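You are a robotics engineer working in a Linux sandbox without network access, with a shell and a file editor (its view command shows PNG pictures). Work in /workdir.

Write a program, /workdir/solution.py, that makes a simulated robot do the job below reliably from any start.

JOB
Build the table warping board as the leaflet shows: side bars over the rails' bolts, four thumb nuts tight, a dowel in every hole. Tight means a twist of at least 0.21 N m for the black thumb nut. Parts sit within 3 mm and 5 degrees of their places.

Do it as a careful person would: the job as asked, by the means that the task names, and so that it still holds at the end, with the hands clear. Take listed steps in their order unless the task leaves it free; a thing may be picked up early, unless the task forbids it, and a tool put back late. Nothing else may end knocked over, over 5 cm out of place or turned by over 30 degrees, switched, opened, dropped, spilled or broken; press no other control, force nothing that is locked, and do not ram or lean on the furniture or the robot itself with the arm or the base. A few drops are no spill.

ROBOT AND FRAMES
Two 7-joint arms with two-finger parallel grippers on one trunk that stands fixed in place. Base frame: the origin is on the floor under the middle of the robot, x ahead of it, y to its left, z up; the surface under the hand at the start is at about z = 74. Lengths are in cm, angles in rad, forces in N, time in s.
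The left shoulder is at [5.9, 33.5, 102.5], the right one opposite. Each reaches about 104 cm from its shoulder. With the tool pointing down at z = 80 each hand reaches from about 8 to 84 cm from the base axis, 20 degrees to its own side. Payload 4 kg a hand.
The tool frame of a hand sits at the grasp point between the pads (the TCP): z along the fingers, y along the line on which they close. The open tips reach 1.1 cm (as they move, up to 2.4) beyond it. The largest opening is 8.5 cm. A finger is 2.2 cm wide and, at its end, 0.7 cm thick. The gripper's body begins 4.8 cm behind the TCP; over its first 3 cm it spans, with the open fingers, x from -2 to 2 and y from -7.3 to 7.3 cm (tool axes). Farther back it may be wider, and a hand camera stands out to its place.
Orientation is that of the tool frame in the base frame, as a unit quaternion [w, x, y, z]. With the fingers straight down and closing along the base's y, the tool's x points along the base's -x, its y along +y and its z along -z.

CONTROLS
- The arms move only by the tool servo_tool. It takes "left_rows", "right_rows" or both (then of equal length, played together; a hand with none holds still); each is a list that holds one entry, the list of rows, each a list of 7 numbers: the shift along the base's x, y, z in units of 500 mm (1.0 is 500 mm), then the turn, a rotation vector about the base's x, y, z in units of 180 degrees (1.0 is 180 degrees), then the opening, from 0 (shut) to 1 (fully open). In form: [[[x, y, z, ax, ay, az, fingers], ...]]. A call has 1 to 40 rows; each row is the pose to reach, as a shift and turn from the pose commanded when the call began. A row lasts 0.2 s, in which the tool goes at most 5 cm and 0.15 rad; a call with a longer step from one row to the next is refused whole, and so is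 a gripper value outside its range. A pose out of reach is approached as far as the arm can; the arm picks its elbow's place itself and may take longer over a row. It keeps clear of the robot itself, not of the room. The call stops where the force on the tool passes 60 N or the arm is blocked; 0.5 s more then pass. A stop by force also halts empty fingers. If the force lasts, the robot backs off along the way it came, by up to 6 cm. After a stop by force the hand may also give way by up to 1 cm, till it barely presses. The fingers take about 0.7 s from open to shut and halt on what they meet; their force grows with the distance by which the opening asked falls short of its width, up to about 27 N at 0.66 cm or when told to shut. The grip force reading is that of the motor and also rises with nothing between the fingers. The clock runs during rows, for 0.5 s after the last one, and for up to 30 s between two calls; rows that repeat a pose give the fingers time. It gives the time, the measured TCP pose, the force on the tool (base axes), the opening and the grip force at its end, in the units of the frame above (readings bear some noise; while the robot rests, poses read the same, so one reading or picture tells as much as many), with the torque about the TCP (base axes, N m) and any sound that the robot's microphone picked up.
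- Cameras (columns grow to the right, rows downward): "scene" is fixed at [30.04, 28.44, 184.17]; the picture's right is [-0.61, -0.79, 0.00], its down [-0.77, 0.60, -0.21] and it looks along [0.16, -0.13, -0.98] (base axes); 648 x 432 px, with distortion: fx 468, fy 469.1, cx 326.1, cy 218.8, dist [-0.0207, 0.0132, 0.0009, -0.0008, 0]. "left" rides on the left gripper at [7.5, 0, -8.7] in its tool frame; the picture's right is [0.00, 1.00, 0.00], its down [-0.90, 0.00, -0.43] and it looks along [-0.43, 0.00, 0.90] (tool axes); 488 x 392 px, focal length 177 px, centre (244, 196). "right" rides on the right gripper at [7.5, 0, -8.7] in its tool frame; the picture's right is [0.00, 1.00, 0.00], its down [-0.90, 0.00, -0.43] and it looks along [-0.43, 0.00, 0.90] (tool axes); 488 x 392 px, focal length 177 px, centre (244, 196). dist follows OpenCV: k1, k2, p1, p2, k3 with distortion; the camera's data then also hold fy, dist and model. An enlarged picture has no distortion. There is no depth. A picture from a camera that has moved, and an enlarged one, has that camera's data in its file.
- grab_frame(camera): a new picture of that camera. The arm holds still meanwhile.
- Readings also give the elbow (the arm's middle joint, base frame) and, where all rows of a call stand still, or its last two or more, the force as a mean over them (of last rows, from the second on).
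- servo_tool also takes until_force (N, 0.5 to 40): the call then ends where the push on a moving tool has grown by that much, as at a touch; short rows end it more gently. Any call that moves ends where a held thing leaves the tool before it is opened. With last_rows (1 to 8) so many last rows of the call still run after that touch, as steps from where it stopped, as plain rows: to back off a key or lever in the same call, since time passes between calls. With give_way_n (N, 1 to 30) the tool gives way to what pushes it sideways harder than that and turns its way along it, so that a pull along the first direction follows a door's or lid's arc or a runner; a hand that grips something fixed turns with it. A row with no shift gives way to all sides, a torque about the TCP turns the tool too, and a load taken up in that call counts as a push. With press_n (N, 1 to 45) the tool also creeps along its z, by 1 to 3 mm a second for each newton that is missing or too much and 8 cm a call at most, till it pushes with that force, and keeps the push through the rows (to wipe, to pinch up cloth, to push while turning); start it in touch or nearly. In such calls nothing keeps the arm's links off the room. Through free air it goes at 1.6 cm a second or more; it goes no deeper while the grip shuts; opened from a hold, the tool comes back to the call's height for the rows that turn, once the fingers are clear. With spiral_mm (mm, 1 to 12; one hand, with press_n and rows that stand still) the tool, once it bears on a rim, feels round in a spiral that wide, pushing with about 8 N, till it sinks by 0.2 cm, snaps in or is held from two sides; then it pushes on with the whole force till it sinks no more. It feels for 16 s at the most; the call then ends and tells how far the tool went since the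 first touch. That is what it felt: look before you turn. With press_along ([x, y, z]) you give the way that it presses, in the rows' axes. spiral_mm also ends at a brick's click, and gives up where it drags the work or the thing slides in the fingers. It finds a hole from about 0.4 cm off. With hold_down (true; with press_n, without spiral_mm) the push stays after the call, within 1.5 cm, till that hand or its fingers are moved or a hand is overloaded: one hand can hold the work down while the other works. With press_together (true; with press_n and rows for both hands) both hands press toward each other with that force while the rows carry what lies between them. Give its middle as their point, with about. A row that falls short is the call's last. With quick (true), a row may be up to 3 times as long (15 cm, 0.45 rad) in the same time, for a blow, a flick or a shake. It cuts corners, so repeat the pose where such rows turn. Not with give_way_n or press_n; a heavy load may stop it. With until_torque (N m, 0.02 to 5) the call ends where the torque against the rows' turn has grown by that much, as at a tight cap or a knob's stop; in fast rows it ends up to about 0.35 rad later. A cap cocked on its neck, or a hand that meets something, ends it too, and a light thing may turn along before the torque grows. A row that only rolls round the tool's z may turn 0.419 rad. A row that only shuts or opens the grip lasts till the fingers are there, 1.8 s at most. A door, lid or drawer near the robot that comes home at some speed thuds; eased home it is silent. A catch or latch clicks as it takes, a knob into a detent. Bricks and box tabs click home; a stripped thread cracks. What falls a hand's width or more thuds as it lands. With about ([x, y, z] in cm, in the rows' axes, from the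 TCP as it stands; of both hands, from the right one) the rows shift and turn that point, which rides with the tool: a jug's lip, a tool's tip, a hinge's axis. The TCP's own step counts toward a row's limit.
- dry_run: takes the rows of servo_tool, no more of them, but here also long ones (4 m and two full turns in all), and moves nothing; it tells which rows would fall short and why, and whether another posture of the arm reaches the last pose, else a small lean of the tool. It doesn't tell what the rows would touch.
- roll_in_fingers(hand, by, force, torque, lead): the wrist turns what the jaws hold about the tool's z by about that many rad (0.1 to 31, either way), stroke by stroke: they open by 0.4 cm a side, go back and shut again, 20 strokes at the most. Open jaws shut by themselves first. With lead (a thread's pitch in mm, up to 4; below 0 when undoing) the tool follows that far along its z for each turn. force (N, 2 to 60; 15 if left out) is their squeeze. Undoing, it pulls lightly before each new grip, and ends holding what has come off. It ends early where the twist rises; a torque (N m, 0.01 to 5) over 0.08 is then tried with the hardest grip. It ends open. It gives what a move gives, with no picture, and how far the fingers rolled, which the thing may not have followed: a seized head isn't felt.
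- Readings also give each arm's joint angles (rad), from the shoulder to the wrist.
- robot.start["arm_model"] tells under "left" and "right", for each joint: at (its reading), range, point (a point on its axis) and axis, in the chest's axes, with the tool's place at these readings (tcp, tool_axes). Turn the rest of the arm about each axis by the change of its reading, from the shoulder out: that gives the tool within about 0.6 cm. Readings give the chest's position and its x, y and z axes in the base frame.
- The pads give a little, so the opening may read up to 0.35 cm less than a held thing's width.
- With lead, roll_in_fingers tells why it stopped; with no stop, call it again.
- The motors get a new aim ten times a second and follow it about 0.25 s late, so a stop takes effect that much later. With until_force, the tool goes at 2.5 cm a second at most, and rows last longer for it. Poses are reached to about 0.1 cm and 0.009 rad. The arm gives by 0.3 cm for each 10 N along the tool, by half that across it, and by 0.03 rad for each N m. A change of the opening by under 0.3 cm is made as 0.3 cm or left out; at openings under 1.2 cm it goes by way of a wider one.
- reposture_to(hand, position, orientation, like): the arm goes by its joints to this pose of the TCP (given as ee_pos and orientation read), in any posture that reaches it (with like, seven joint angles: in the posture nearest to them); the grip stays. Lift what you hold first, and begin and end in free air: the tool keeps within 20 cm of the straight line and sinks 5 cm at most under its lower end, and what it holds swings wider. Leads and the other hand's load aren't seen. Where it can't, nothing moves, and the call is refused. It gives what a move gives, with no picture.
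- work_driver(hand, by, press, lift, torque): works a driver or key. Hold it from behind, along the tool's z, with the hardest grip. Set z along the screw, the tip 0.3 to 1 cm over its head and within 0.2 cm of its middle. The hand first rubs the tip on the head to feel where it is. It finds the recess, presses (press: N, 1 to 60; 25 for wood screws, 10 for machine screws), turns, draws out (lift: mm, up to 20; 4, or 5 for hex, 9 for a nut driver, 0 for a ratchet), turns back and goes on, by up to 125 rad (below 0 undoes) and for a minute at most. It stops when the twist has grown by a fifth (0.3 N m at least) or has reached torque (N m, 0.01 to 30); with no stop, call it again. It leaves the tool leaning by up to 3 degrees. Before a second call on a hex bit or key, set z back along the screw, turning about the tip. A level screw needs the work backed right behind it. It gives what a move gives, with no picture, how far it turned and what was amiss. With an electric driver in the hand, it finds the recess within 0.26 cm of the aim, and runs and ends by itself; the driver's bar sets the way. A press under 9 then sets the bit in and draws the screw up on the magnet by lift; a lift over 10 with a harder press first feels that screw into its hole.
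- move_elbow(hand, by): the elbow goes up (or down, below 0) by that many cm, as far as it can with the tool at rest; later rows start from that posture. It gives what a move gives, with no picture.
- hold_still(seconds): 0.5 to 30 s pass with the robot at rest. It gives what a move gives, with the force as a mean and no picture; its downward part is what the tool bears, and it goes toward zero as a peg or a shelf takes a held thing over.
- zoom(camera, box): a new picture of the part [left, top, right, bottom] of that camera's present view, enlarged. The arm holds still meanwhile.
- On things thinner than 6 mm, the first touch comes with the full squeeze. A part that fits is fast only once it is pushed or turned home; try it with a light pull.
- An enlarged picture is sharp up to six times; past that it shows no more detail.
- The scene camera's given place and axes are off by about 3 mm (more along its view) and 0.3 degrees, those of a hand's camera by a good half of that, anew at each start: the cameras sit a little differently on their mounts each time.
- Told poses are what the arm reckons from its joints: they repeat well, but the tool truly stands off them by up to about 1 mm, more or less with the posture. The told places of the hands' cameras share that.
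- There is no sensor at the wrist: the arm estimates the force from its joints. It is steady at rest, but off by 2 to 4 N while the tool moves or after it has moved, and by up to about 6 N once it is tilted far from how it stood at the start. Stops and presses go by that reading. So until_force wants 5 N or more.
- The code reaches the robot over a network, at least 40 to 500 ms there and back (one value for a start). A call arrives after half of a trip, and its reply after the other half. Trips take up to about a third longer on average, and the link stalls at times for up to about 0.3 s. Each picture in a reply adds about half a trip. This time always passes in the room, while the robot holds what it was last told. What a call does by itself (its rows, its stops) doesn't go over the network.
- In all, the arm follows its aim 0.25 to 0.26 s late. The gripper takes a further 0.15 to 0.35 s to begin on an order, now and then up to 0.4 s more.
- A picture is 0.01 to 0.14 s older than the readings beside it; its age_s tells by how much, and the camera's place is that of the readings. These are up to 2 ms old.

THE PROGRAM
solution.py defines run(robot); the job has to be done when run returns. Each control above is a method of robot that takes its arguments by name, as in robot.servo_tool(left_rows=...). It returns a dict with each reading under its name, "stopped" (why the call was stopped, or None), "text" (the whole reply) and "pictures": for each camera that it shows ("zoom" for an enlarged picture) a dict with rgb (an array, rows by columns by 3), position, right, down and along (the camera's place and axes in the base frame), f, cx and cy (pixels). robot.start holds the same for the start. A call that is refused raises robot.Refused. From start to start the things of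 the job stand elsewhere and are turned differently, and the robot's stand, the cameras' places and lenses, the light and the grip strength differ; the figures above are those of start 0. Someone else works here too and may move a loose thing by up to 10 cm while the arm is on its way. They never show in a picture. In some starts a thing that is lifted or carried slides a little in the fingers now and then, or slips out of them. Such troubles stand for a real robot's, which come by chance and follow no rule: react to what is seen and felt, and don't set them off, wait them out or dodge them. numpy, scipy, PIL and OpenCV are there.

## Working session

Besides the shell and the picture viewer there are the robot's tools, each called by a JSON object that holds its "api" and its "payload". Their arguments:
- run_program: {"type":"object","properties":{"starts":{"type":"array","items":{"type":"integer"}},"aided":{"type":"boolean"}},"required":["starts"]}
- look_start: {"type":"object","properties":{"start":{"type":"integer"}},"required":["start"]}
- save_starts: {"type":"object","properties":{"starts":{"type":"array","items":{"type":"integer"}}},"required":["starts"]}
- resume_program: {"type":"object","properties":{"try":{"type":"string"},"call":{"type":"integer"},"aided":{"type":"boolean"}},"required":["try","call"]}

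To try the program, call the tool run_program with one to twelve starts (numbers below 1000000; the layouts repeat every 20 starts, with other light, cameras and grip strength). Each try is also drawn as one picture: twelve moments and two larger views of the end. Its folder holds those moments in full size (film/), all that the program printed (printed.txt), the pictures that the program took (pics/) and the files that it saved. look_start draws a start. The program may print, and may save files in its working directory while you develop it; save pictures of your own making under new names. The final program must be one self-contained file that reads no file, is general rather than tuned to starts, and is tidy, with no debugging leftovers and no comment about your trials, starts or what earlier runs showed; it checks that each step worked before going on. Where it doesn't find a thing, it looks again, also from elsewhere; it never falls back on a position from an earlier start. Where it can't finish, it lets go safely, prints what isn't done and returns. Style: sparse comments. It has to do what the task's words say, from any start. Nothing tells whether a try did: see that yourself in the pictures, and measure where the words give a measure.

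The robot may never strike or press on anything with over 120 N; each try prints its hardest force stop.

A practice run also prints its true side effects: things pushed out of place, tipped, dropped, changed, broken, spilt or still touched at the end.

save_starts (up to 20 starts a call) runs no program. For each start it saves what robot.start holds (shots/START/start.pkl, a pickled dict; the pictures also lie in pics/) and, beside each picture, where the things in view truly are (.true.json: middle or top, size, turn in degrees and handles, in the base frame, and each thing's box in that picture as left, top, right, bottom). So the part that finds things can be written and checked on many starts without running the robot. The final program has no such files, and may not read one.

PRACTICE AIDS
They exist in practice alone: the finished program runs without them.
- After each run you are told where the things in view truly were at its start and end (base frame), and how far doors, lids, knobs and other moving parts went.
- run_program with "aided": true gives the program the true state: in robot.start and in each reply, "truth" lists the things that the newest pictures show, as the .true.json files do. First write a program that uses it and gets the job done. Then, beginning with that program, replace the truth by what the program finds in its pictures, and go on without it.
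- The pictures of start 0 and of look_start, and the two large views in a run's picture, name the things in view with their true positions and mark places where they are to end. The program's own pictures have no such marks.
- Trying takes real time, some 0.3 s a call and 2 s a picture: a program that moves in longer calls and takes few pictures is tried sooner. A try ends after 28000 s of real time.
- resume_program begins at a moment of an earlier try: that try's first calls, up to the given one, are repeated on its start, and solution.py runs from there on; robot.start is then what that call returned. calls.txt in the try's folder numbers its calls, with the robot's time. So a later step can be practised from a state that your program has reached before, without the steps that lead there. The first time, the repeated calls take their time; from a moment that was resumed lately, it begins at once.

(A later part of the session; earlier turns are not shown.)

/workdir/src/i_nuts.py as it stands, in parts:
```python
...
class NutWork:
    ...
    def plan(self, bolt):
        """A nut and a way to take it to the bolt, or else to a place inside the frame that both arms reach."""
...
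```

{"api": "run_program", "payload": {"starts": [17,0,4,7], "aided": true}}

```text
start 17: the program ran to its end; ended at 3948 s after 1879 calls; force stops 0; side effects: none; picture: runs/032_start17/film.png
truly, at the start (base frame, cm): head rail middle [54.6, 21.9, 75.7], turned -89.0 degrees; foot rail middle [43.0, 46.7, 76.3], turned -2.0 degrees; side bar middle [43.3, 53.7, 75.8], turned -92.0 degrees; side bar middle [43.6, 60.7, 75.8], turned -92.0 degrees; birch dowel middle [45.6, -7.2, 80.3], turned -82.0 degrees; birch dowel middle [46.3, -11.6, 80.3], turned -82.0 degrees; birch dowel middle [46.9, -16.1, 80.3], turned -82.0 degrees; birch dowel middle [47.6, -20.5, 80.3], turned -82.0 degrees; birch dowel middle [50.1, -6.5, 80.3], turned -82.0 degrees; birch dowel middle [50.7, -11.0, 80.3], turned -82.0 degrees; birch dowel middle [51.4, -15.4, 80.3], turned -82.0 degrees; birch dowel middle [52.0, -19.9, 80.3], turned -82.0 degrees; birch dowel middle [54.5, -5.9, 80.3], turned -82.0 degrees; birch dowel middle [55.2, -10.3, 80.3], turned -82.0 degrees; birch dowel middle [55.8, -14.8, 80.3], turned -82.0 degrees; birch dowel middle [56.5, -19.2, 80.3], turned -82.0 degrees
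truly, at the end (base frame, cm): head rail middle [55.0, 23.4, 75.7], turned -91.0 degrees; foot rail middle [31.0, 23.8, 75.7], turned -91.0 degrees; side bar middle [42.6, 7.6, 75.2], turned -91.0 degrees; side bar middle [43.4, 39.6, 75.2], turned -91.0 degrees; birch dowel middle [55.0, 23.4, 80.1], turned -51.0 degrees; birch dowel middle [30.9, 15.8, 80.1], turned -48.0 degrees; birch dowel middle [36.7, 39.7, 80.1], turned -20.0 degrees; birch dowel middle [40.4, 7.6, 80.1], turned 96.0 degrees; birch dowel middle [55.1, 28.4, 80.1], turned -48.0 degrees; birch dowel middle [45.5, 39.6, 80.1], turned 88.0 degrees; birch dowel middle [41.1, 39.7, 80.1], turned -141.0 degrees; birch dowel middle [44.8, 7.5, 80.1], turned 96.0 degrees; birch dowel middle [55.2, 33.4, 80.1], turned -45.0 degrees; birch dowel middle [49.9, 39.5, 80.1], turned -35.0 degrees; birch dowel middle [36.0, 7.6, 80.1], turned -48.0 degrees; birch dowel middle [49.2, 7.4, 80.1], turned -98.0 degrees

start 0: the program ran to its end; ended at 2284 s after 872 calls; force stops 0; side effects: none; picture: runs/032_start0/film.png
truly, at the start (base frame, cm): head rail middle [59.4, 15.5, 75.7], turned -90.0 degrees; foot rail middle [48.0, 40.4, 76.3], turned -3.0 degrees; side bar middle [48.4, 47.4, 75.8], turned -93.0 degrees; side bar middle [48.7, 54.4, 75.8], turned -93.0 degrees; birch dowel middle [49.5, -10.8, 80.3], turned -90.0 degrees; birch dowel middle [49.5, -15.3, 80.3], turned -90.0 degrees; birch dowel middle [49.5, -19.8, 80.3], turned -90.0 degrees; birch dowel middle [49.5, -24.3, 80.3], turned -90.0 degrees; birch dowel middle [54.0, -10.8, 80.3], turned -90.0 degrees; birch dowel middle [54.0, -15.3, 80.3], turned -90.0 degrees; birch dowel middle [54.0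, -19.8, 80.3], turned -90.0 degrees; birch dowel middle [54.0, -24.3, 80.3], turned -90.0 degrees; birch dowel middle [58.5, -10.8, 80.3], turned -90.0 degrees; birch dowel middle [58.5, -15.3, 80.3], turned -90.0 degrees; birch dowel middle [58.5, -19.8, 80.3], turned -90.0 degrees; birch dowel middle [58.5, -24.3, 80.3], turned -90.0 degrees
truly, at the end (base frame, cm): head rail middle [59.3, 15.5, 75.7], turned -91.0 degrees; foot rail middle [35.3, 15.6, 75.7], turned -91.0 degrees; side bar middle [47.1, -0.5, 75.2], turned -90.0 degrees; side bar middle [47.5, 31.5, 75.2], turned -90.0 degrees; birch dowel middle [59.3, 20.5, 80.1], turned -58.0 degrees; birch dowel middle [35.2, 7.6, 80.1], turned -102.0 degrees; birch dowel middle [49.7, 31.5, 80.1], turned -41.0 degrees; birch dowel middle [40.5, -0.4, 80.1], turned -58.0 degrees; birch dowel middle [59.4, 25.5, 80.1], turned -57.0 degrees; birch dowel middle [59.3, 15.5, 80.1], turned -63.0 degrees; birch dowel middle [54.1, 31.5, 80.1], turned -44.0 degrees; birch dowel middle [49.3, -0.5, 80.1], turned -64.0 degrees; birch dowel middle [40.9, 31.5, 80.1], turned -68.0 degrees; birch dowel middle [45.3, 31.5, 80.1], turned 157.0 degrees; birch dowel middle [44.9, -0.5, 80.1], turned -64.0 degrees; birch dowel middle [53.7, -0.5, 80.1], turned -65.0 degrees

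start 4: the program ran to its end; ended at 2645 s after 1048 calls; force stops 0; side effects: none; picture: runs/032_start4/film.png
truly, at the start (base frame, cm): head rail middle [57.4, 14.1, 75.7], turned 79.0 degrees; foot rail middle [54.9, 41.4, 76.3], turned -1.0 degrees; side bar middle [55.1, 48.4, 75.8], turned -91.0 degrees; side bar middle [55.2, 55.4, 75.8], turned -91.0 degrees; birch dowel middle [49.5, -10.7, 80.3], turned -90.0 degrees; birch dowel middle [49.5, -15.2, 80.3], turned -90.0 degrees; birch dowel middle [49.5, -19.7, 80.3], turned -90.0 degrees; birch dowel middle [49.5, -24.2, 80.3], turned -90.0 degrees; birch dowel middle [54.0, -10.7, 80.3], turned -90.0 degrees; birch dowel middle [54.0, -15.2, 80.3], turned -90.0 degrees; birch dowel middle [54.0, -19.7, 80.3], turned -90.0 degrees; birch dowel middle [54.0, -24.2, 80.3], turned -90.0 degrees; birch dowel middle [58.5, -10.7, 80.3], turned -90.0 degrees; birch dowel middle [58.5, -15.2, 80.3], turned -90.0 degrees; birch dowel middle [58.5, -19.7, 80.3], turned -90.0 degrees; birch dowel middle [58.5, -24.2, 80.3], turned -90.0 degrees
truly, at the end (base frame, cm): head rail middle [57.4, 13.3, 75.7], turned -90.0 degrees; foot rail middle [33.4, 13.4, 75.7], turned -91.0 degrees; side bar middle [45.3, -2.6, 75.2], turned -90.0 degrees; side bar middle [45.5, 29.4, 75.2], turned -90.0 degrees; birch dowel middle [57.4, 18.4, 80.1], turned 173.0 degrees; birch dowel middle [33.3, 5.3, 80.1], turned -58.0 degrees; birch dowel middle [47.7, 29.4, 80.1], turned -44.0 degrees; birch dowel middle [38.7, -2.7, 80.1], turned -58.0 degrees; birch dowel middle [57.4, 23.3, 80.1], turned -59.0 degrees; birch dowel middle [38.9, 29.4, 80.1], turned -52.0 degrees; birch dowel middle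 [52.1, 29.4, 80.1], turned -88.0 degrees; birch dowel middle [47.5, -2.7, 80.1], turned -64.0 degrees; birch dowel middle [57.4, 13.4, 80.1], turned 49.0 degrees; birch dowel middle [43.3, 29.4, 80.1], turned -113.0 degrees; birch dowel middle [43.1, -2.7, 80.1], turned -65.0 degrees; birch dowel middle [51.9, -2.7, 80.1], turned -66.0 degrees

start 7: the program ran to its end; ended at 1930 s after 708 calls; force stops 0; side effects: none; picture: runs/032_start7/film.png
truly, at the start (base frame, cm): head rail middle [52.0, 11.7, 75.7], turned -121.0 degrees; foot rail middle [45.2, 35.9, 76.3], turned -3.0 degrees; side bar middle [45.6, 42.9, 75.8], turned -93.0 degrees; side bar middle [45.2, 52.8, 75.8], turned 95.0 degrees; birch dowel middle [44.5, -15.8, 80.3], turned -90.0 degrees; birch dowel middle [44.5, -20.3, 80.3], turned -90.0 degrees; birch dowel middle [44.5, -24.8, 80.3], turned -90.0 degrees; birch dowel middle [44.5, -29.3, 80.3], turned -90.0 degrees; birch dowel middle [49.0, -15.8, 80.3], turned -90.0 degrees; birch dowel middle [49.0, -20.3, 80.3], turned -90.0 degrees; birch dowel middle [49.0, -24.8, 80.3], turned -90.0 degrees; birch dowel middle [49.0, -29.3, 80.3], turned -90.0 degrees; birch dowel middle [53.5, -15.8, 80.3], turned -90.0 degrees; birch dowel middle [53.5, -20.3, 80.3], turned -90.0 degrees; birch dowel middle [53.5, -24.8, 80.3], turned -90.0 degrees; birch dowel middle [53.5, -29.3, 80.3], turned -90.0 degrees
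truly, at the end (base frame, cm): head rail middle [51.9, 10.4, 75.7], turned -91.0 degrees; foot rail middle [27.9, 10.7, 75.7], turned -91.0 degrees; side bar middle [39.7, -5.4, 75.2], turned -91.0 degrees; side bar middle [40.1, 26.5, 75.2], turned 89.0 degrees; birch dowel middle [51.9, 10.3, 80.1], turned -71.0 degrees; birch dowel middle [49.1, 6.6, 74.6], turned 178.0 degrees; birch dowel middle [44.5, -24.8, 80.3], turned -90.0 degrees; birch dowel middle [44.5, -29.3, 80.3], turned -90.0 degrees; birch dowel middle [52.0, 15.4, 80.1], turned -65.0 degrees; birch dowel middle [49.0, -20.3, 80.3], turned -90.0 degrees; birch dowel middle [49.0, -24.8, 80.3], turned -90.0 degrees; birch dowel middle [49.0, -29.3, 80.3], turned -90.0 degrees; birch dowel middle [52.0, 20.4, 80.1], turned -60.0 degrees; birch dowel middle [53.5, -20.3, 80.3], turned -90.0 degrees; birch dowel middle [53.5, -24.8, 80.3], turned -90.0 degrees; birch dowel middle [53.5, -29.3, 80.3], turned -90.0 degrees
Not done: the dowels (the dowel has moved).
```

```bash
cd /workdir; cat > ev <<'E'
#!/bin/bash
# event summary
W=${W:-120} ./lg $1 | grep -E 'FORCED|TROUBLE|^to stand|^to lie|^drag|^set down|>>|unwound|spiral|frame False|follow 0|^plan.*\] *$' | cut -c1-${C:-62} | sed 's/TROUBLE /!/; s/FORCED DROP/DROP/' | uniq -c | sed 's/^ *1 //; s/^ *//' | tr '\n' ';'; echo
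E
chmod +x ev; for s in 7 17 0 4; do echo "== $s"; ./ev 032_start$s; done
```

```text
== 7
spiral 0.034702203554331845;DROP 12 15;!the load is not in the fingers;11 !the dowel has moved;>> Not done: the dowels (the dowel has moved).;
== 17
!the thumb nut has moved;unwound [-0.13  0.07 -0.12  1.55  0.01  1.52  0.01];DROP 1 22;!the load is not in the fingers;to stand right 1.9 [50.31  0.78 76.81  2.78  0.65  0.  ] [43.5;set down -0.1537165257589379;DROP 1 3;unwound [-0.02  0.07 -0.01  1.55  0.    1.52  0.01];!the hole is not where it was;to lie left 2.8 [44.58 19.02 76.59  3.41  0.    0.  ] [41.64 2;set down -0.0511649537150447;to stand right 2.8 [45.99 19.3  76.65  5.19  0.78  0.  ] [41.1;set down -0.027006258958692797;DROP 3 5;unwound [-0.06  0.06 -0.04  1.56  0.    1.52  0.01];!the load is not in the fingers;to stand left 2.8 [44.11 33.63 77.55  1.59  0.3   0.  ] [43.54;set down -0.1459062570748415;DROP 2 25;!the load is not in the fingers;unwound [ 0.05  0.06  0.07  1.56 -0.01  1.52  0.03];to stand right 2.8 [49.71 -7.48 79.92  5.06  0.5   0.  ] [41.6;set down 0.03185667070403042;!the load is not in the fingers;to lie left 2.8 [44.26 28.98 76.65  3.79  0.    0.  ] [41.65 2;set down -0.006683142121389096;to stand right 2.8 [45.17 19.9  76.65  5.19  0.78  0.  ] [41.1;!the right hand did not get where it should (stopped in;DROP 11 18;!the load is not in the fingers;unwound [ 0.1   0.06  0.12  1.56 -0.    1.52  0.03];to lie right 2.8 [42.1   3.01 78.79  4.87  0.5   0.  ] [45.08 ;set down 0.15989622085290023;to stand right 2.8 [44.   22.01 76.65  5.19  0.78  0.  ] [41.1;set down -0.04698211752473469;unwound [-0.06  0.07 -0.04  1.55  0.    1.52  0.02];DROP 3 5;!the load is not in the fingers;to lie left 2.8 [44.95 18.41 76.62  3.82  0.    0.  ] [41.64 2;set down -0.06668537902065452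;to stand right 2.8 [45.65 19.08 76.63  5.19  0.78  0.  ] [41.1;set down -0.01047192879582326;unwound [-0.17  0.07 -0.16  1.55  0.01  1.52  0.01];DROP 2 5;!the load is not in the fingers;to lie left 2.8 [41.87 16.51 76.74  1.42  0.3   0.  ] [41.62 2;set down 0.32489642501501237;to stand right 2.8 [44.96 19.99 76.63  5.19  0.78  0.  ] [41.1;set down -0.02365121956310645;unwound [-0.02  0.07 -0.01  1.55  0.    1.52  0.02];DROP 2 5;!the load is not in the fingers;to stand left 2.8 [40.47 11.47 78.66  4.47  0.3   0.  ] [44.12;set down 0.10424486267369559;DROP 8 18;!the load is not in the fingers;to stand right 2.8 [40.86 -3.34 76.79  5.27  0.65  0.  ] [41.1;set down -0.00798072217227741;unwound [ 0.01  0.06  0.04  1.56 -0.01  1.52  0.02];DROP 1 18;!the load is not in the fingers;to stand right 2.8 [ 69.36 -14.73  76.56   4.94   0.78   0.  ];!the load is not in the fingers;to lie left 2.8 [49.02 15.05 76.59  2.84  0.    0.  ] [42.03 2;set down 1.1240968491186294;to stand right 2.8 [45.74 18.7  76.54  5.16  0.9   0.  ] [41.3;set down -0.008433541921249343;unwound [ 0.02  0.06  0.04  1.56 -0.    1.52  0.03];
== 0
plan left 3.4 [ 44.32 -22.41  77.12] [180.    34.38   0.  ] 0.;DROP 5 14;!the load is not in the fingers;to stand right 2.8 [37.11 -0.21 79.8   2.19  0.78  0.  ] [46.3;set down -0.026997412329606618;DROP 2 4;!the load is not in the fingers;to stand left 2.8 [46.6  10.94 76.62  1.02  0.78  0.  ] [47.99;set down -0.039023506044443934;!the load is not in the fingers;to stand right 2.8 [48.91 13.88 76.65  4.94  0.78  0.  ] [45.6;set down 0.015456671298849756;
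== 4
spiral -0.03364276159462065;spiral 0.48763124242101696;spiral -0.26236875757898304;DROP 11 14;unwound [ 0.09  0.06  0.12  1.56 -0.01  1.52  0.03];!a load could not be brought along its way;to lie left 2.8 [41.7  33.91 76.73  4.83  0.3   0.  ] [44.19 1;set down -0.03209275879324025;to stand right 2.8 [47.92  8.59 76.62  5.21  0.78  0.  ] [44.1;set down -0.03797299396528331;DROP 12 14;unwound [-0.04  0.06 -0.03  1.56  0.    1.52  0.02];!the load is not in the fingers;to stand left 2.8 [43.5  27.9  80.14  4.54  0.5   0.  ] [46.6 ;set down 0.06285672383957319;DROP 10 20;unwound [ 0.04  0.06  0.06  1.56 -0.    1.52  0.02];DROP 17 28;!the load is not in the fingers;to stand left 2.8 [42.33  3.12 76.62  4.12  0.78  0.  ] [45.9 ;set down 0.02012742206423468;DROP 11 22;!the load is not in the fingers;to stand left 2.8 [51.3   4.63 76.71  4.71  0.65  0.  ] [45.6 ;set down 0.003027454739154223;DROP 1 6;!the load is not in the fingers;to stand left 2.8 [47.47 17.86 76.72  4.24  0.65  0.  ] [45.61;set down 0.018760853931880206;
```

```bash
cd /workdir; wc -l src/*.py; ls; cat build.sh; cat lg; cat ev
```

```text
   383 src/a_core.py
   141 src/a_image.py
   214 src/b_beams.py
    32 src/c_calib.py
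    87 src/d_nuts.py
   124 src/e_dowels.py
   142 src/f_plan.py
   230 src/g_bench.py
   146 src/h_frame.py
   296 src/i_nuts.py
   331 src/j_dowels.py
    17 src/k_run.py
    53 src/z_debug.py
  2196 total
bak
build.sh
ev
lg
lib0.py
pics
runs
shots
solution.py
src
start0
tmp
#!/bin/bash
# ./build.sh            final program;  ./build.sh debug [extra.py]
cd /workdir
cat src/[a-y]_*.py > solution.py
if [ -n "$1" ]; then cat src/z_debug.py >> solution.py; fi
if [ -n "$2" ]; then cat $2 >> solution.py; fi
python3 -c "import ast;ast.parse(open('solution.py').read())"
#!/bin/bash
# ./lg RUN [pattern]  : log without arm readings
f=$(ls -d /workdir/runs/$1*| head -1)/log.txt
grep -v '^  ' $f | cut -c1-${W:-200}
#!/bin/bash
# event summary
W=${W:-120} ./lg $1 | grep -E 'FORCED|TROUBLE|^to stand|^to lie|^drag|^set down|>>|unwound|spiral|frame False|follow 0|^plan.*\] *$' | cut -c1-${C:-62} | sed 's/TROUBLE /!/; s/FORCED DROP/DROP/' | uniq -c | sed 's/^ *1 //; s/^ *//' | tr '\n' ';'; echo
```

```bash
cd /workdir; cat src/j_dowels.py
```

```text
DOWEL_GAP, STEEPEST_HAND = 2.8, 0.97
HOLES = [(name, k) for name in ("head", "foot", "left", "right") for k in range(len(SHAPES[name].holes))]


def holding_upright(held, foot, yaw):
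    """The tool pose that stands a dowel, given by its ends in the tool's frame, on a point."""
    axis = normalised(held[1] - held[0])
    angles = yaw, np.arcsin(axis[0]), np.arctan2(axis[1], -axis[2])
    return np.r_[foot - tool_axes(angles) @ held[0], angles]


def tips_of(pose):
    return pose[:3] + tip_depth(2 * DOWEL_RADIUS) * tool_axes(pose[3:])[:, 2]


def hole_near(view, point):
    """The place of an open hole near a point, and the share of its rim that shows."""
    return fit_circle(view, np.log(np.maximum(wood_light(blurred(view.rgb, 1.0)), 0) + 6), point, HOLE_RADIUS, 1.5)


def stands_in(views, point):
    """Whether the pictures show a dowel seated in the hole at this point."""
    top = point + (DOWEL_LENGTH - HOLE_DEPTH) * UP
    ends, shown = fit_dowel(views, upright(top), 0.15, 0.02)
    log("stands", ends[1] - top, ends[0] - upright(top)[0], shown)
    return shown[0] > 0.6 and shown[2] > 0.35 and np.linalg.norm(ends[1] - top) < 0.6


class DowelWork:
    """Takes the dowels from the rack to the holes, and stands up those that fall."""

    def __init__(self, bench):
        self.bench, self.beams = bench, bench.beams
        self.filled, self.hole = set(), HOLES[0]
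        self.missed, self.tried = np.zeros((0, 3)), []
        self.skins = {opening: hand_skin(opening) for opening in (DOWEL_GAP, 1.9, 0)}

    def fill_all(self):
        self.bench.follow_frame()
        for self.hole in HOLES:
            attempt(self.fill, self.recover, 12)
        attempt(self.check, self.recover, 12)

    def hole_point(self, hole):
        return self.beams[hole[0]](SHAPES[hole[0]].holes[hole[1]])

    def note(self, filled):
        self.filled = filled
        tops = [self.hole_point(hole) + (DOWEL_LENGTH - HOLE_DEPTH) * UP for hole in filled]
        self.bench.standing = np.reshape(tops, (-1, 3))

    def fill(self):
        if self.hole not in self.filled:
            point = self.hole_point(self.hole)
            arm, held, yaw = self.take(point)
            point = self.insert(arm, held, point, yaw)
            if not stands_in([arm.look([point, point + 9 * UP], 2.0)], point):
                raise Trouble("the dowel does not stand in its hole")
            self.note(self.filled | {self.hole})

    def check(self):
        """Looks over all the holes; one that has lost its dowel is filled on the next try."""
        self.fill()
        for name in SHAPES:
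            points = {hole: self.hole_point(hole) for hole in HOLES if hole[0] == name}
            views = self.bench.around(np.mean(list(points.values()), 0) + 4 * UP, 20, 11)
            for hole, point in points.items():
                if not stands_in(views, point) and max(hole_near(view, point)[1] for view in views) > 0.8:
                    self.hole = hole
                    self.note(self.filled - {hole})
                    raise Trouble("a hole has lost its dowel")

    def recover(self):
        """Takes stock of the frame and the rack, and stands up a dowel that is in neither."""
        bench = self.bench
        place = min(bench.arms, key=lambda arm: arm.pos[2]).pos
        bench.let_go()
        bench.follow_frame()
        self.note(self.filled)
        point = self.hole_point(self.hole)
        if self.hole not in self.filled and stands_in(bench.around(point + 4 * UP, 20, 8), point):
            self.note(self.filled | {self.hole})
        bench.scan_rack(bench.rack_body.mean(0))
        bench.rack = bench.rack[np.sum(cdist(bench.rack, self.missed) < 0.7, 1) < 2]
        if len(self.filled) + len(bench.rack) < len(HOLES):
            centre = at_height(bench.middle.pos, TABLE + DOWEL_LENGTH)
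            tops = spot_standing_dowels(bench.around(centre, 19, 14), centre, 14)
            bench.rack = np.vstack([bench.rack, tops[bench.over_frame(tops, -4.5)]])
        if len(self.filled) + len(bench.rack) < len(HOLES):
            if (ends := self.find_fallen(place)) is not None:
                self.stand_up(ends)
            elif not len(bench.rack):
                bench.find_rack()

    def standing_pose(self, arm, held, foot, other=None):
        """A pose clear of all else with the dowel upright on a point, to go with another pose; or None."""
        if abs(holding_upright(held, foot, 0)[4]) > STEEPEST_HAND:
            return None
        obstacles = self.bench.obstacles()
        obstacles = obstacles[apart(obstacles, foot) > 1.5]
        for turn in sorted(np.linspace(-2.2, 2.2, 23), key=abs):
            pose = holding_upright(held, foot, arm.easy_yaw(foot) + turn)
            if (arm.can_work(pose, pose[2] + 6) and (other is None or arm.can_turn(other, pose))
                    and clearance(self.skins[DOWEL_GAP], tips_of(pose), pose[3:], obstacles) > 0.4 + abs(pose[4])):
                return pose
        return None

    def take(self, point):
        """Draws the nearest standing dowel that can be brought to a hole; gives arm, hold and a yaw for the hole."""
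        bench = self.bench
        for pitch, arm in itertools.product((0, 0.15, -0.15, 0.3, -0.3, 0.45, 0.6), bench.arms[::-1]):
            held = upright(GRASP_DEPTH * UP, DOWEL_LENGTH) @ tool_axes((0, pitch, 0)) + 0.9 * UP
            end = self.standing_pose(arm, held, point - HOLE_DEPTH * UP)
            for top in bench.rack[np.argsort(apart(bench.rack, point))] if end is not None else ():
                start = self.standing_pose(arm, held, top - DOWEL_LENGTH * UP, end)
                if start is not None:
                    log("DOWEL", arm.side, top, np.degrees(start[3:5]), np.degrees(end[3]))
                    return arm, self.draw(arm, top, start), end[3]
        raise Trouble("no dowel can be brought to a hole")

    def draw(self, arm, top, grasp):
        bench = self.bench
        arm.go(grasp + [0, 0, 5.5, 0, 0, 0], CLEAR_HEIGHT, opening=DOWEL_GAP)
        views = [arm.look(upright(top), 2.5)]
        ends, shown = fit_dowel(views, upright(top), (0.3, 0.3, 0.03), 0.05, pale=True)
        log("in rack", ends[1] - top, ends[0] - upright(top)[0], shown, dowel_scores(views, ends[None], 0.12, False)[0])
        if max(shown[0], dowel_scores(views, ends[None], 0.12, False)[0, 0]) < 0.3 or shown[2] < 0.5:
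            self.missed = np.vstack([self.missed, top])
            raise Trouble("the dowel has moved")
        grasp[:2] += (ends[1] - top)[:2]
        arm.go(grasp + [0, 0, 3.6, 0, 0, 0], speed=8)
        if arm.lower(grasp[2], speed=2.5, force=8) > 0.4:
            raise Trouble("something is in the way at a dowel")
        held = self.grip(arm, upright(ends[1], DOWEL_LENGTH))
        bench.rack = bench.rack[apart(bench.rack, top) > 1.5]
        arm.rise(HOLE_DEPTH + 1.0, speed=5)
        return held

    def grip(self, arm, ends):
        arm.grip(0)
        arm.check_hold(2 * DOWEL_RADIUS, "dowel")
        return arm.hand.inverse()(ends) * [1, 0, 1]

    def see(self, arm, held):
        """Where the dowel now sits in the fingers."""
        views = [arm.look(arm.hand(held), 2.5)]
        ends, shown = fit_dowel(views, arm.hand(held), (0.12, 0.05, 0.6), (0.005, 0.06), arm.axes[:, 1])
        log("in hand", *(arm.hand.inverse()(ends) - held), shown)
        if shown[0] < 0.45:
            raise Trouble("the dowel cannot be made out in the fingers")
        return arm.hand.inverse()(ends)

    def carry(self, arm, held, end):
        self.bench.carry(arm, np.linspace(*held, 8) + [[[0.5, 0, 0]], [[-0.5, 0, 0]]], detours(arm.aim, end))

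    def insert(self, arm, held, point, yaw):
        """Carries the dowel to a hole and pushes it home; gives the place of the hole."""
        def above(gap, aside=0.0):
            return holding_upright(held, point + gap * UP + aside, yaw)

        inward = normalised(self.bench.middle(THICK * UP) - point)
        for count in range(4):
            # The dowel shows best against the bare table inside the frame.
            poses = [above(0, distance * inward) for distance in (7, 5, 3, 0)]
            self.carry(arm, held, max(poses, key=arm.at_ease))
            held = self.see(arm, held)
            self.carry(arm, held, above(1.5, unit(yaw)))
            arm.go(above(1.5, unit(yaw)), speed=8)
            seen, share = hole_near(arm.look(point, 3.0), point)
            log("hole", seen - point, share)
            if share < 0.4:
                raise Trouble("the hole is not where it was")
            point = seen
            arm.settle(above(0.4), [held[0]], 0.05, speed=8)
            home = above(-HOLE_DEPTH)[2]
            arm.lower(home - 0.8, speed=2.0)
            log("dowel down", arm.pos[2] - home)
            if arm.pos[2] > home + 1.0 and count:
                arm.move(press_n=8, spiral_mm=4, press_along=[0, 0, -1], rest=2)
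                log("spiral", arm.pos[2] - home)
            if arm.pos[2] < home + 1.0:
                arm.lower(home - 0.8, speed=1.5, force=12)
                log("pushed", arm.pos[2] - home)
                arm.grip(DOWEL_GAP)
                arm.rise(5.5)
                return point
            arm.rise(1.5, speed=4)
        raise Trouble("the dowel does not go into its hole")

    def find_fallen(self, near):
        """The ends of a dowel that lies or leans somewhere, or None."""
        for place in (near, *(LOOKOUTS[np.argsort(apart(LOOKOUTS, near))] + [6, 0])):
            centre = at_height(place, TABLE + 1)
            for guess in spot_fallen_dowels(self.bench.around(centre, 29, 19), centre, 19)[:2]:
                ends = self.examine(guess, 0.4)[0]
                if ends is not None:
                    return ends
        return None

    def examine(self, guess, shift):
        """The ends of a fallen dowel from close by (None if it is not there), and all that is around it."""
        views = self.bench.around(guess.mean(0), 16.5, 9)
        ends, shown = fit_dowel(views, guess, shift, 0.05, pale=True)
        log("fallen", *ends, shown)
        grid = plane_grid(at_height(ends.mean(0), TABLE + BOARD), 8.5, 0.4)
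        raised = ~np.any([bare_table(view, grid, 1.5) for view in views], 0)
        raised &= apart(grid[:, :, None], np.linspace(*ends, 30)).min(-1) > DOWEL_RADIUS + 0.3
        around = np.vstack([self.bench.obstacles(), cylinders(grid[raised], 0.2)])
        return ends if shown.prod() > 0.35 and abs(ends[1, 2] - ends[0, 2]) < 10.5 else None, around

    def grasps(self, ends, around):
        """Ways to take a dowel that lies or leans, best first: arm, opening, pose and its ends in the hand."""
        options = []
        for far, near in (ends, ends[::-1]):
            axis = normalised(near - far)
            yaw = np.arctan2(axis[1], axis[0])
            under = np.cross(unit(yaw + PI / 2), axis)
            for pitch, offset, depth, opening in itertools.product(
                    (0.9, 0.78, 0.65, 0.5, 0.3, 0), (1.3, 2.3, 4.5, 7), (0.9, 0.48), (DOWEL_GAP, 1.9)):
                axes = tool_axes((yaw, pitch, 0))
                tips = near - offset * axis + depth * under + 1.1 * axes[:, 0]
                if tips[2] - 1.1 * axes[2, 0] < TABLE - 0.1 or -offset * axis @ axes[:, 2] > 4.5:
                    continue
                gap = min(clearance(self.skins[opening], tips, (yaw, pitch, 0), around, -0.1),
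                          clearance(self.skins[0], tips, (yaw, pitch, 0), self.bench.dowels()))
                for arm in self.bench.arms if gap > 0.1 else ():
                    pose = np.r_[tips - tip_depth(2 * DOWEL_RADIUS) * axes[:, 2], arm.yaw_near(tips, yaw), pitch, 0]
                    if arm.can_work(pose, CLEAR_HEIGHT):
                        worth = (4 * min(gap, 0.5) + depth + 0.5 * opening - 0.1 * offset - abs(pitch - 0.75)
                                 - 5 * arm.effort(pose) - 2 * sum(np.abs(pose - bad).max() < 0.6 for bad in self.tried))
                        options.append((worth, arm, opening, pose, (np.array([far, near]) - pose[:3]) @ axes))
        return [option[1:] for option in sorted(options, key=lambda option: -option[0])]

    def to_stand(self, options):
        """The first of these grasps with which the dowel can be stood inside the frame, and that pose; or None."""
        places = self.bench.middle([[0, 0, 0], [5, 0, 0], [-5, 0, 0], [0, 3, 0], [0, -3, 0]])
        places = places[cdist(places[:, :2], self.bench.dowels()[:, :2]).min(1, initial=9) > 4]
        for option, place in itertools.product(options, places):
            arm, _, start, held = option
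            pose = self.standing_pose(arm, held, at_height(place, TABLE), start)
            if pose is not None:
                return option, pose
        return None

    def to_lie(self, options):
        """A grasp and a pose that lay the dowel inside the frame so that it can be stood up from there; or None."""
        obstacles = self.bench.obstacles()
        for along, turn in itertools.product((0, -5, 5), (0, 0.5, -0.5, 1.0, -1.0, PI / 2)):
            ends = self.bench.middle([along, 0, DOWEL_RADIUS] + np.outer([-0.5, 0.5], DOWEL_LENGTH * unit(turn)))
            if self.to_stand(self.grasps(ends, obstacles)):
                for option, (far, near) in itertools.product(options, (ends, ends[::-1])):
                    arm, opening, start, held = option
                    axis = held[1] - held[0]
                    angles = arm.yaw_near(near, np.arctan2(*(near - far)[1::-1])), np.arctan2(-axis[2], -axis[0]), 0
                    pose = np.r_[far - tool_axes(angles) @ held[0], angles]
                    if (abs(angles[1]) < STEEPEST_HAND and arm.can_work(pose, CLEAR_HEIGHT) and arm.can_turn(start, pose)
                            and clearance(self.skins[opening], tips_of(pose), angles, obstacles) > 0.5):
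                        return option, pose
        return None

    def stand_up(self, ends):
        """Stands a fallen dowel on the table inside the frame; it is first moved where that takes more room."""
        for _ in range(8):
            ends, around = self.examine(ends, 0.8)
            if ends is None:
                raise Trouble("the fallen dowel has moved")
            options = self.grasps(ends, around)
            standing = self.to_stand(options)
            plan = standing or options and self.to_lie(options)
            if not plan:
                ends = self.drag(ends, around)
                continue
            option, pose = plan
            log("to stand" if standing else "to lie", option[0].side, *option[1:3], pose)
            arm, held = option[0], self.pick_up(*option)
            self.carry(arm, held, pose)
            arm.go(pose + [0, 0, 1.2, 0, 0, 0], speed=5)
            arm.lower(pose[2] - 0.8, speed=1.0)
            log("set down", arm.pos[2] - pose[2])
            ends = arm.hand(held)
            arm.grip(DOWEL_GAP + 0.6 * bool(standing))
            arm.rise(5, speed=5)
            if standing:
                self.bench.rack = np.vstack([self.bench.rack, at_height(ends[0], TABLE + DOWEL_LENGTH)])
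                return
        raise Trouble("the fallen dowel cannot be got at")

    def pick_up(self, arm, opening, pose, held):
        self.tried.append(pose)
        ends = Pose(pose[:3], tool_axes(pose[3:]))(held)
        arm.go(pose + [0, 0, 2.5, 0, 0, 0], CLEAR_HEIGHT, opening=opening, speed=12)
        found, shown = fit_dowel([arm.look(ends, 2.0)], ends, (0.1, 0.3, 0.1), (0.03, 0.005), arm.axes[:, 1], True)
        log("lies", *(found - ends), shown)
        if shown[0] < 0.35:
            raise Trouble("the fallen dowel has moved")
        pose = pose + np.r_[(found - ends)[1] @ arm.axes[:, 1] * arm.axes[:, 1], 0, 0, 0]
        arm.go(pose + [0, 0, 1.5, 0, 0, 0], speed=5)
        left = arm.lower(pose[2] - 0.1, speed=1.2)
        log("at fallen", left)
        if left > 0.55:
            raise Trouble("something is in the way at the fallen dowel")
        held = self.grip(arm, ends)
        arm.rise(1.5, speed=4)
        return held

    def drag(self, ends, around):
        """Rolls or slides a dowel toward more room with the shut fingertips on top of it; gives its new ends."""
        axis = normalised((ends[1] - ends[0]) * [1, 1, 0])
        side, spine, options = np.cross(UP, axis), np.linspace(*ends, 12), []
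        moves = [(sign * side, lead, 2 * (1.0 - lead), 0.5) for sign in (-1, 1) for lead in (0, 0.35, 0.7)]
        moves += [(sign * axis, 0, stroke, 1.0) for sign in (-1, 1) for stroke in (4, 8, 12)]
        for (way, lead, stroke, share), spot, flip, arm in itertools.product(moves, (6, 3, 8), (-1, 1), self.bench.arms):
            tips = spine[spot] + lead * way + DOWEL_RADIUS * UP
            angles = arm.yaw_near(tips, np.arctan2(*(flip * side)[1::-1])), 0, 0
            pose = np.r_[tips + tip_depth(0) * UP, angles]
            room = room_at(spine + share * stroke * way, around, 0.3)
            if room.min() > 0.35 and arm.can_work(pose, CLEAR_HEIGHT) and all(
                    clearance(self.skins[0], tips + k * stroke * way, angles, around) > 0.05 for k in (0, 0.5, 1)):
                worth = min(np.sort(room)[-3], 2.6) - 0.02 * stroke - 0.01 * abs(spot - 6) - 0.3 * arm.effort(pose)
                options.append((worth, arm, pose, stroke * way, share))
        if not options:
            raise Trouble("the fallen dowel cannot be got at")
        _, arm, pose, stroke, share = max(options, key=lambda option: option[0])
        log("drag", arm.side, pose, stroke)
        arm.go(pose + [0, 0, 1.2, 0, 0, 0], CLEAR_HEIGHT, opening=0, speed=12)
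        arm.lower(pose[2] - 0.5, speed=1.0)
        arm.move(arm.aim[:3] + stroke, speed=2, until_force=20)
        arm.rise(3, speed=4)
        return ends + share * stroke
```

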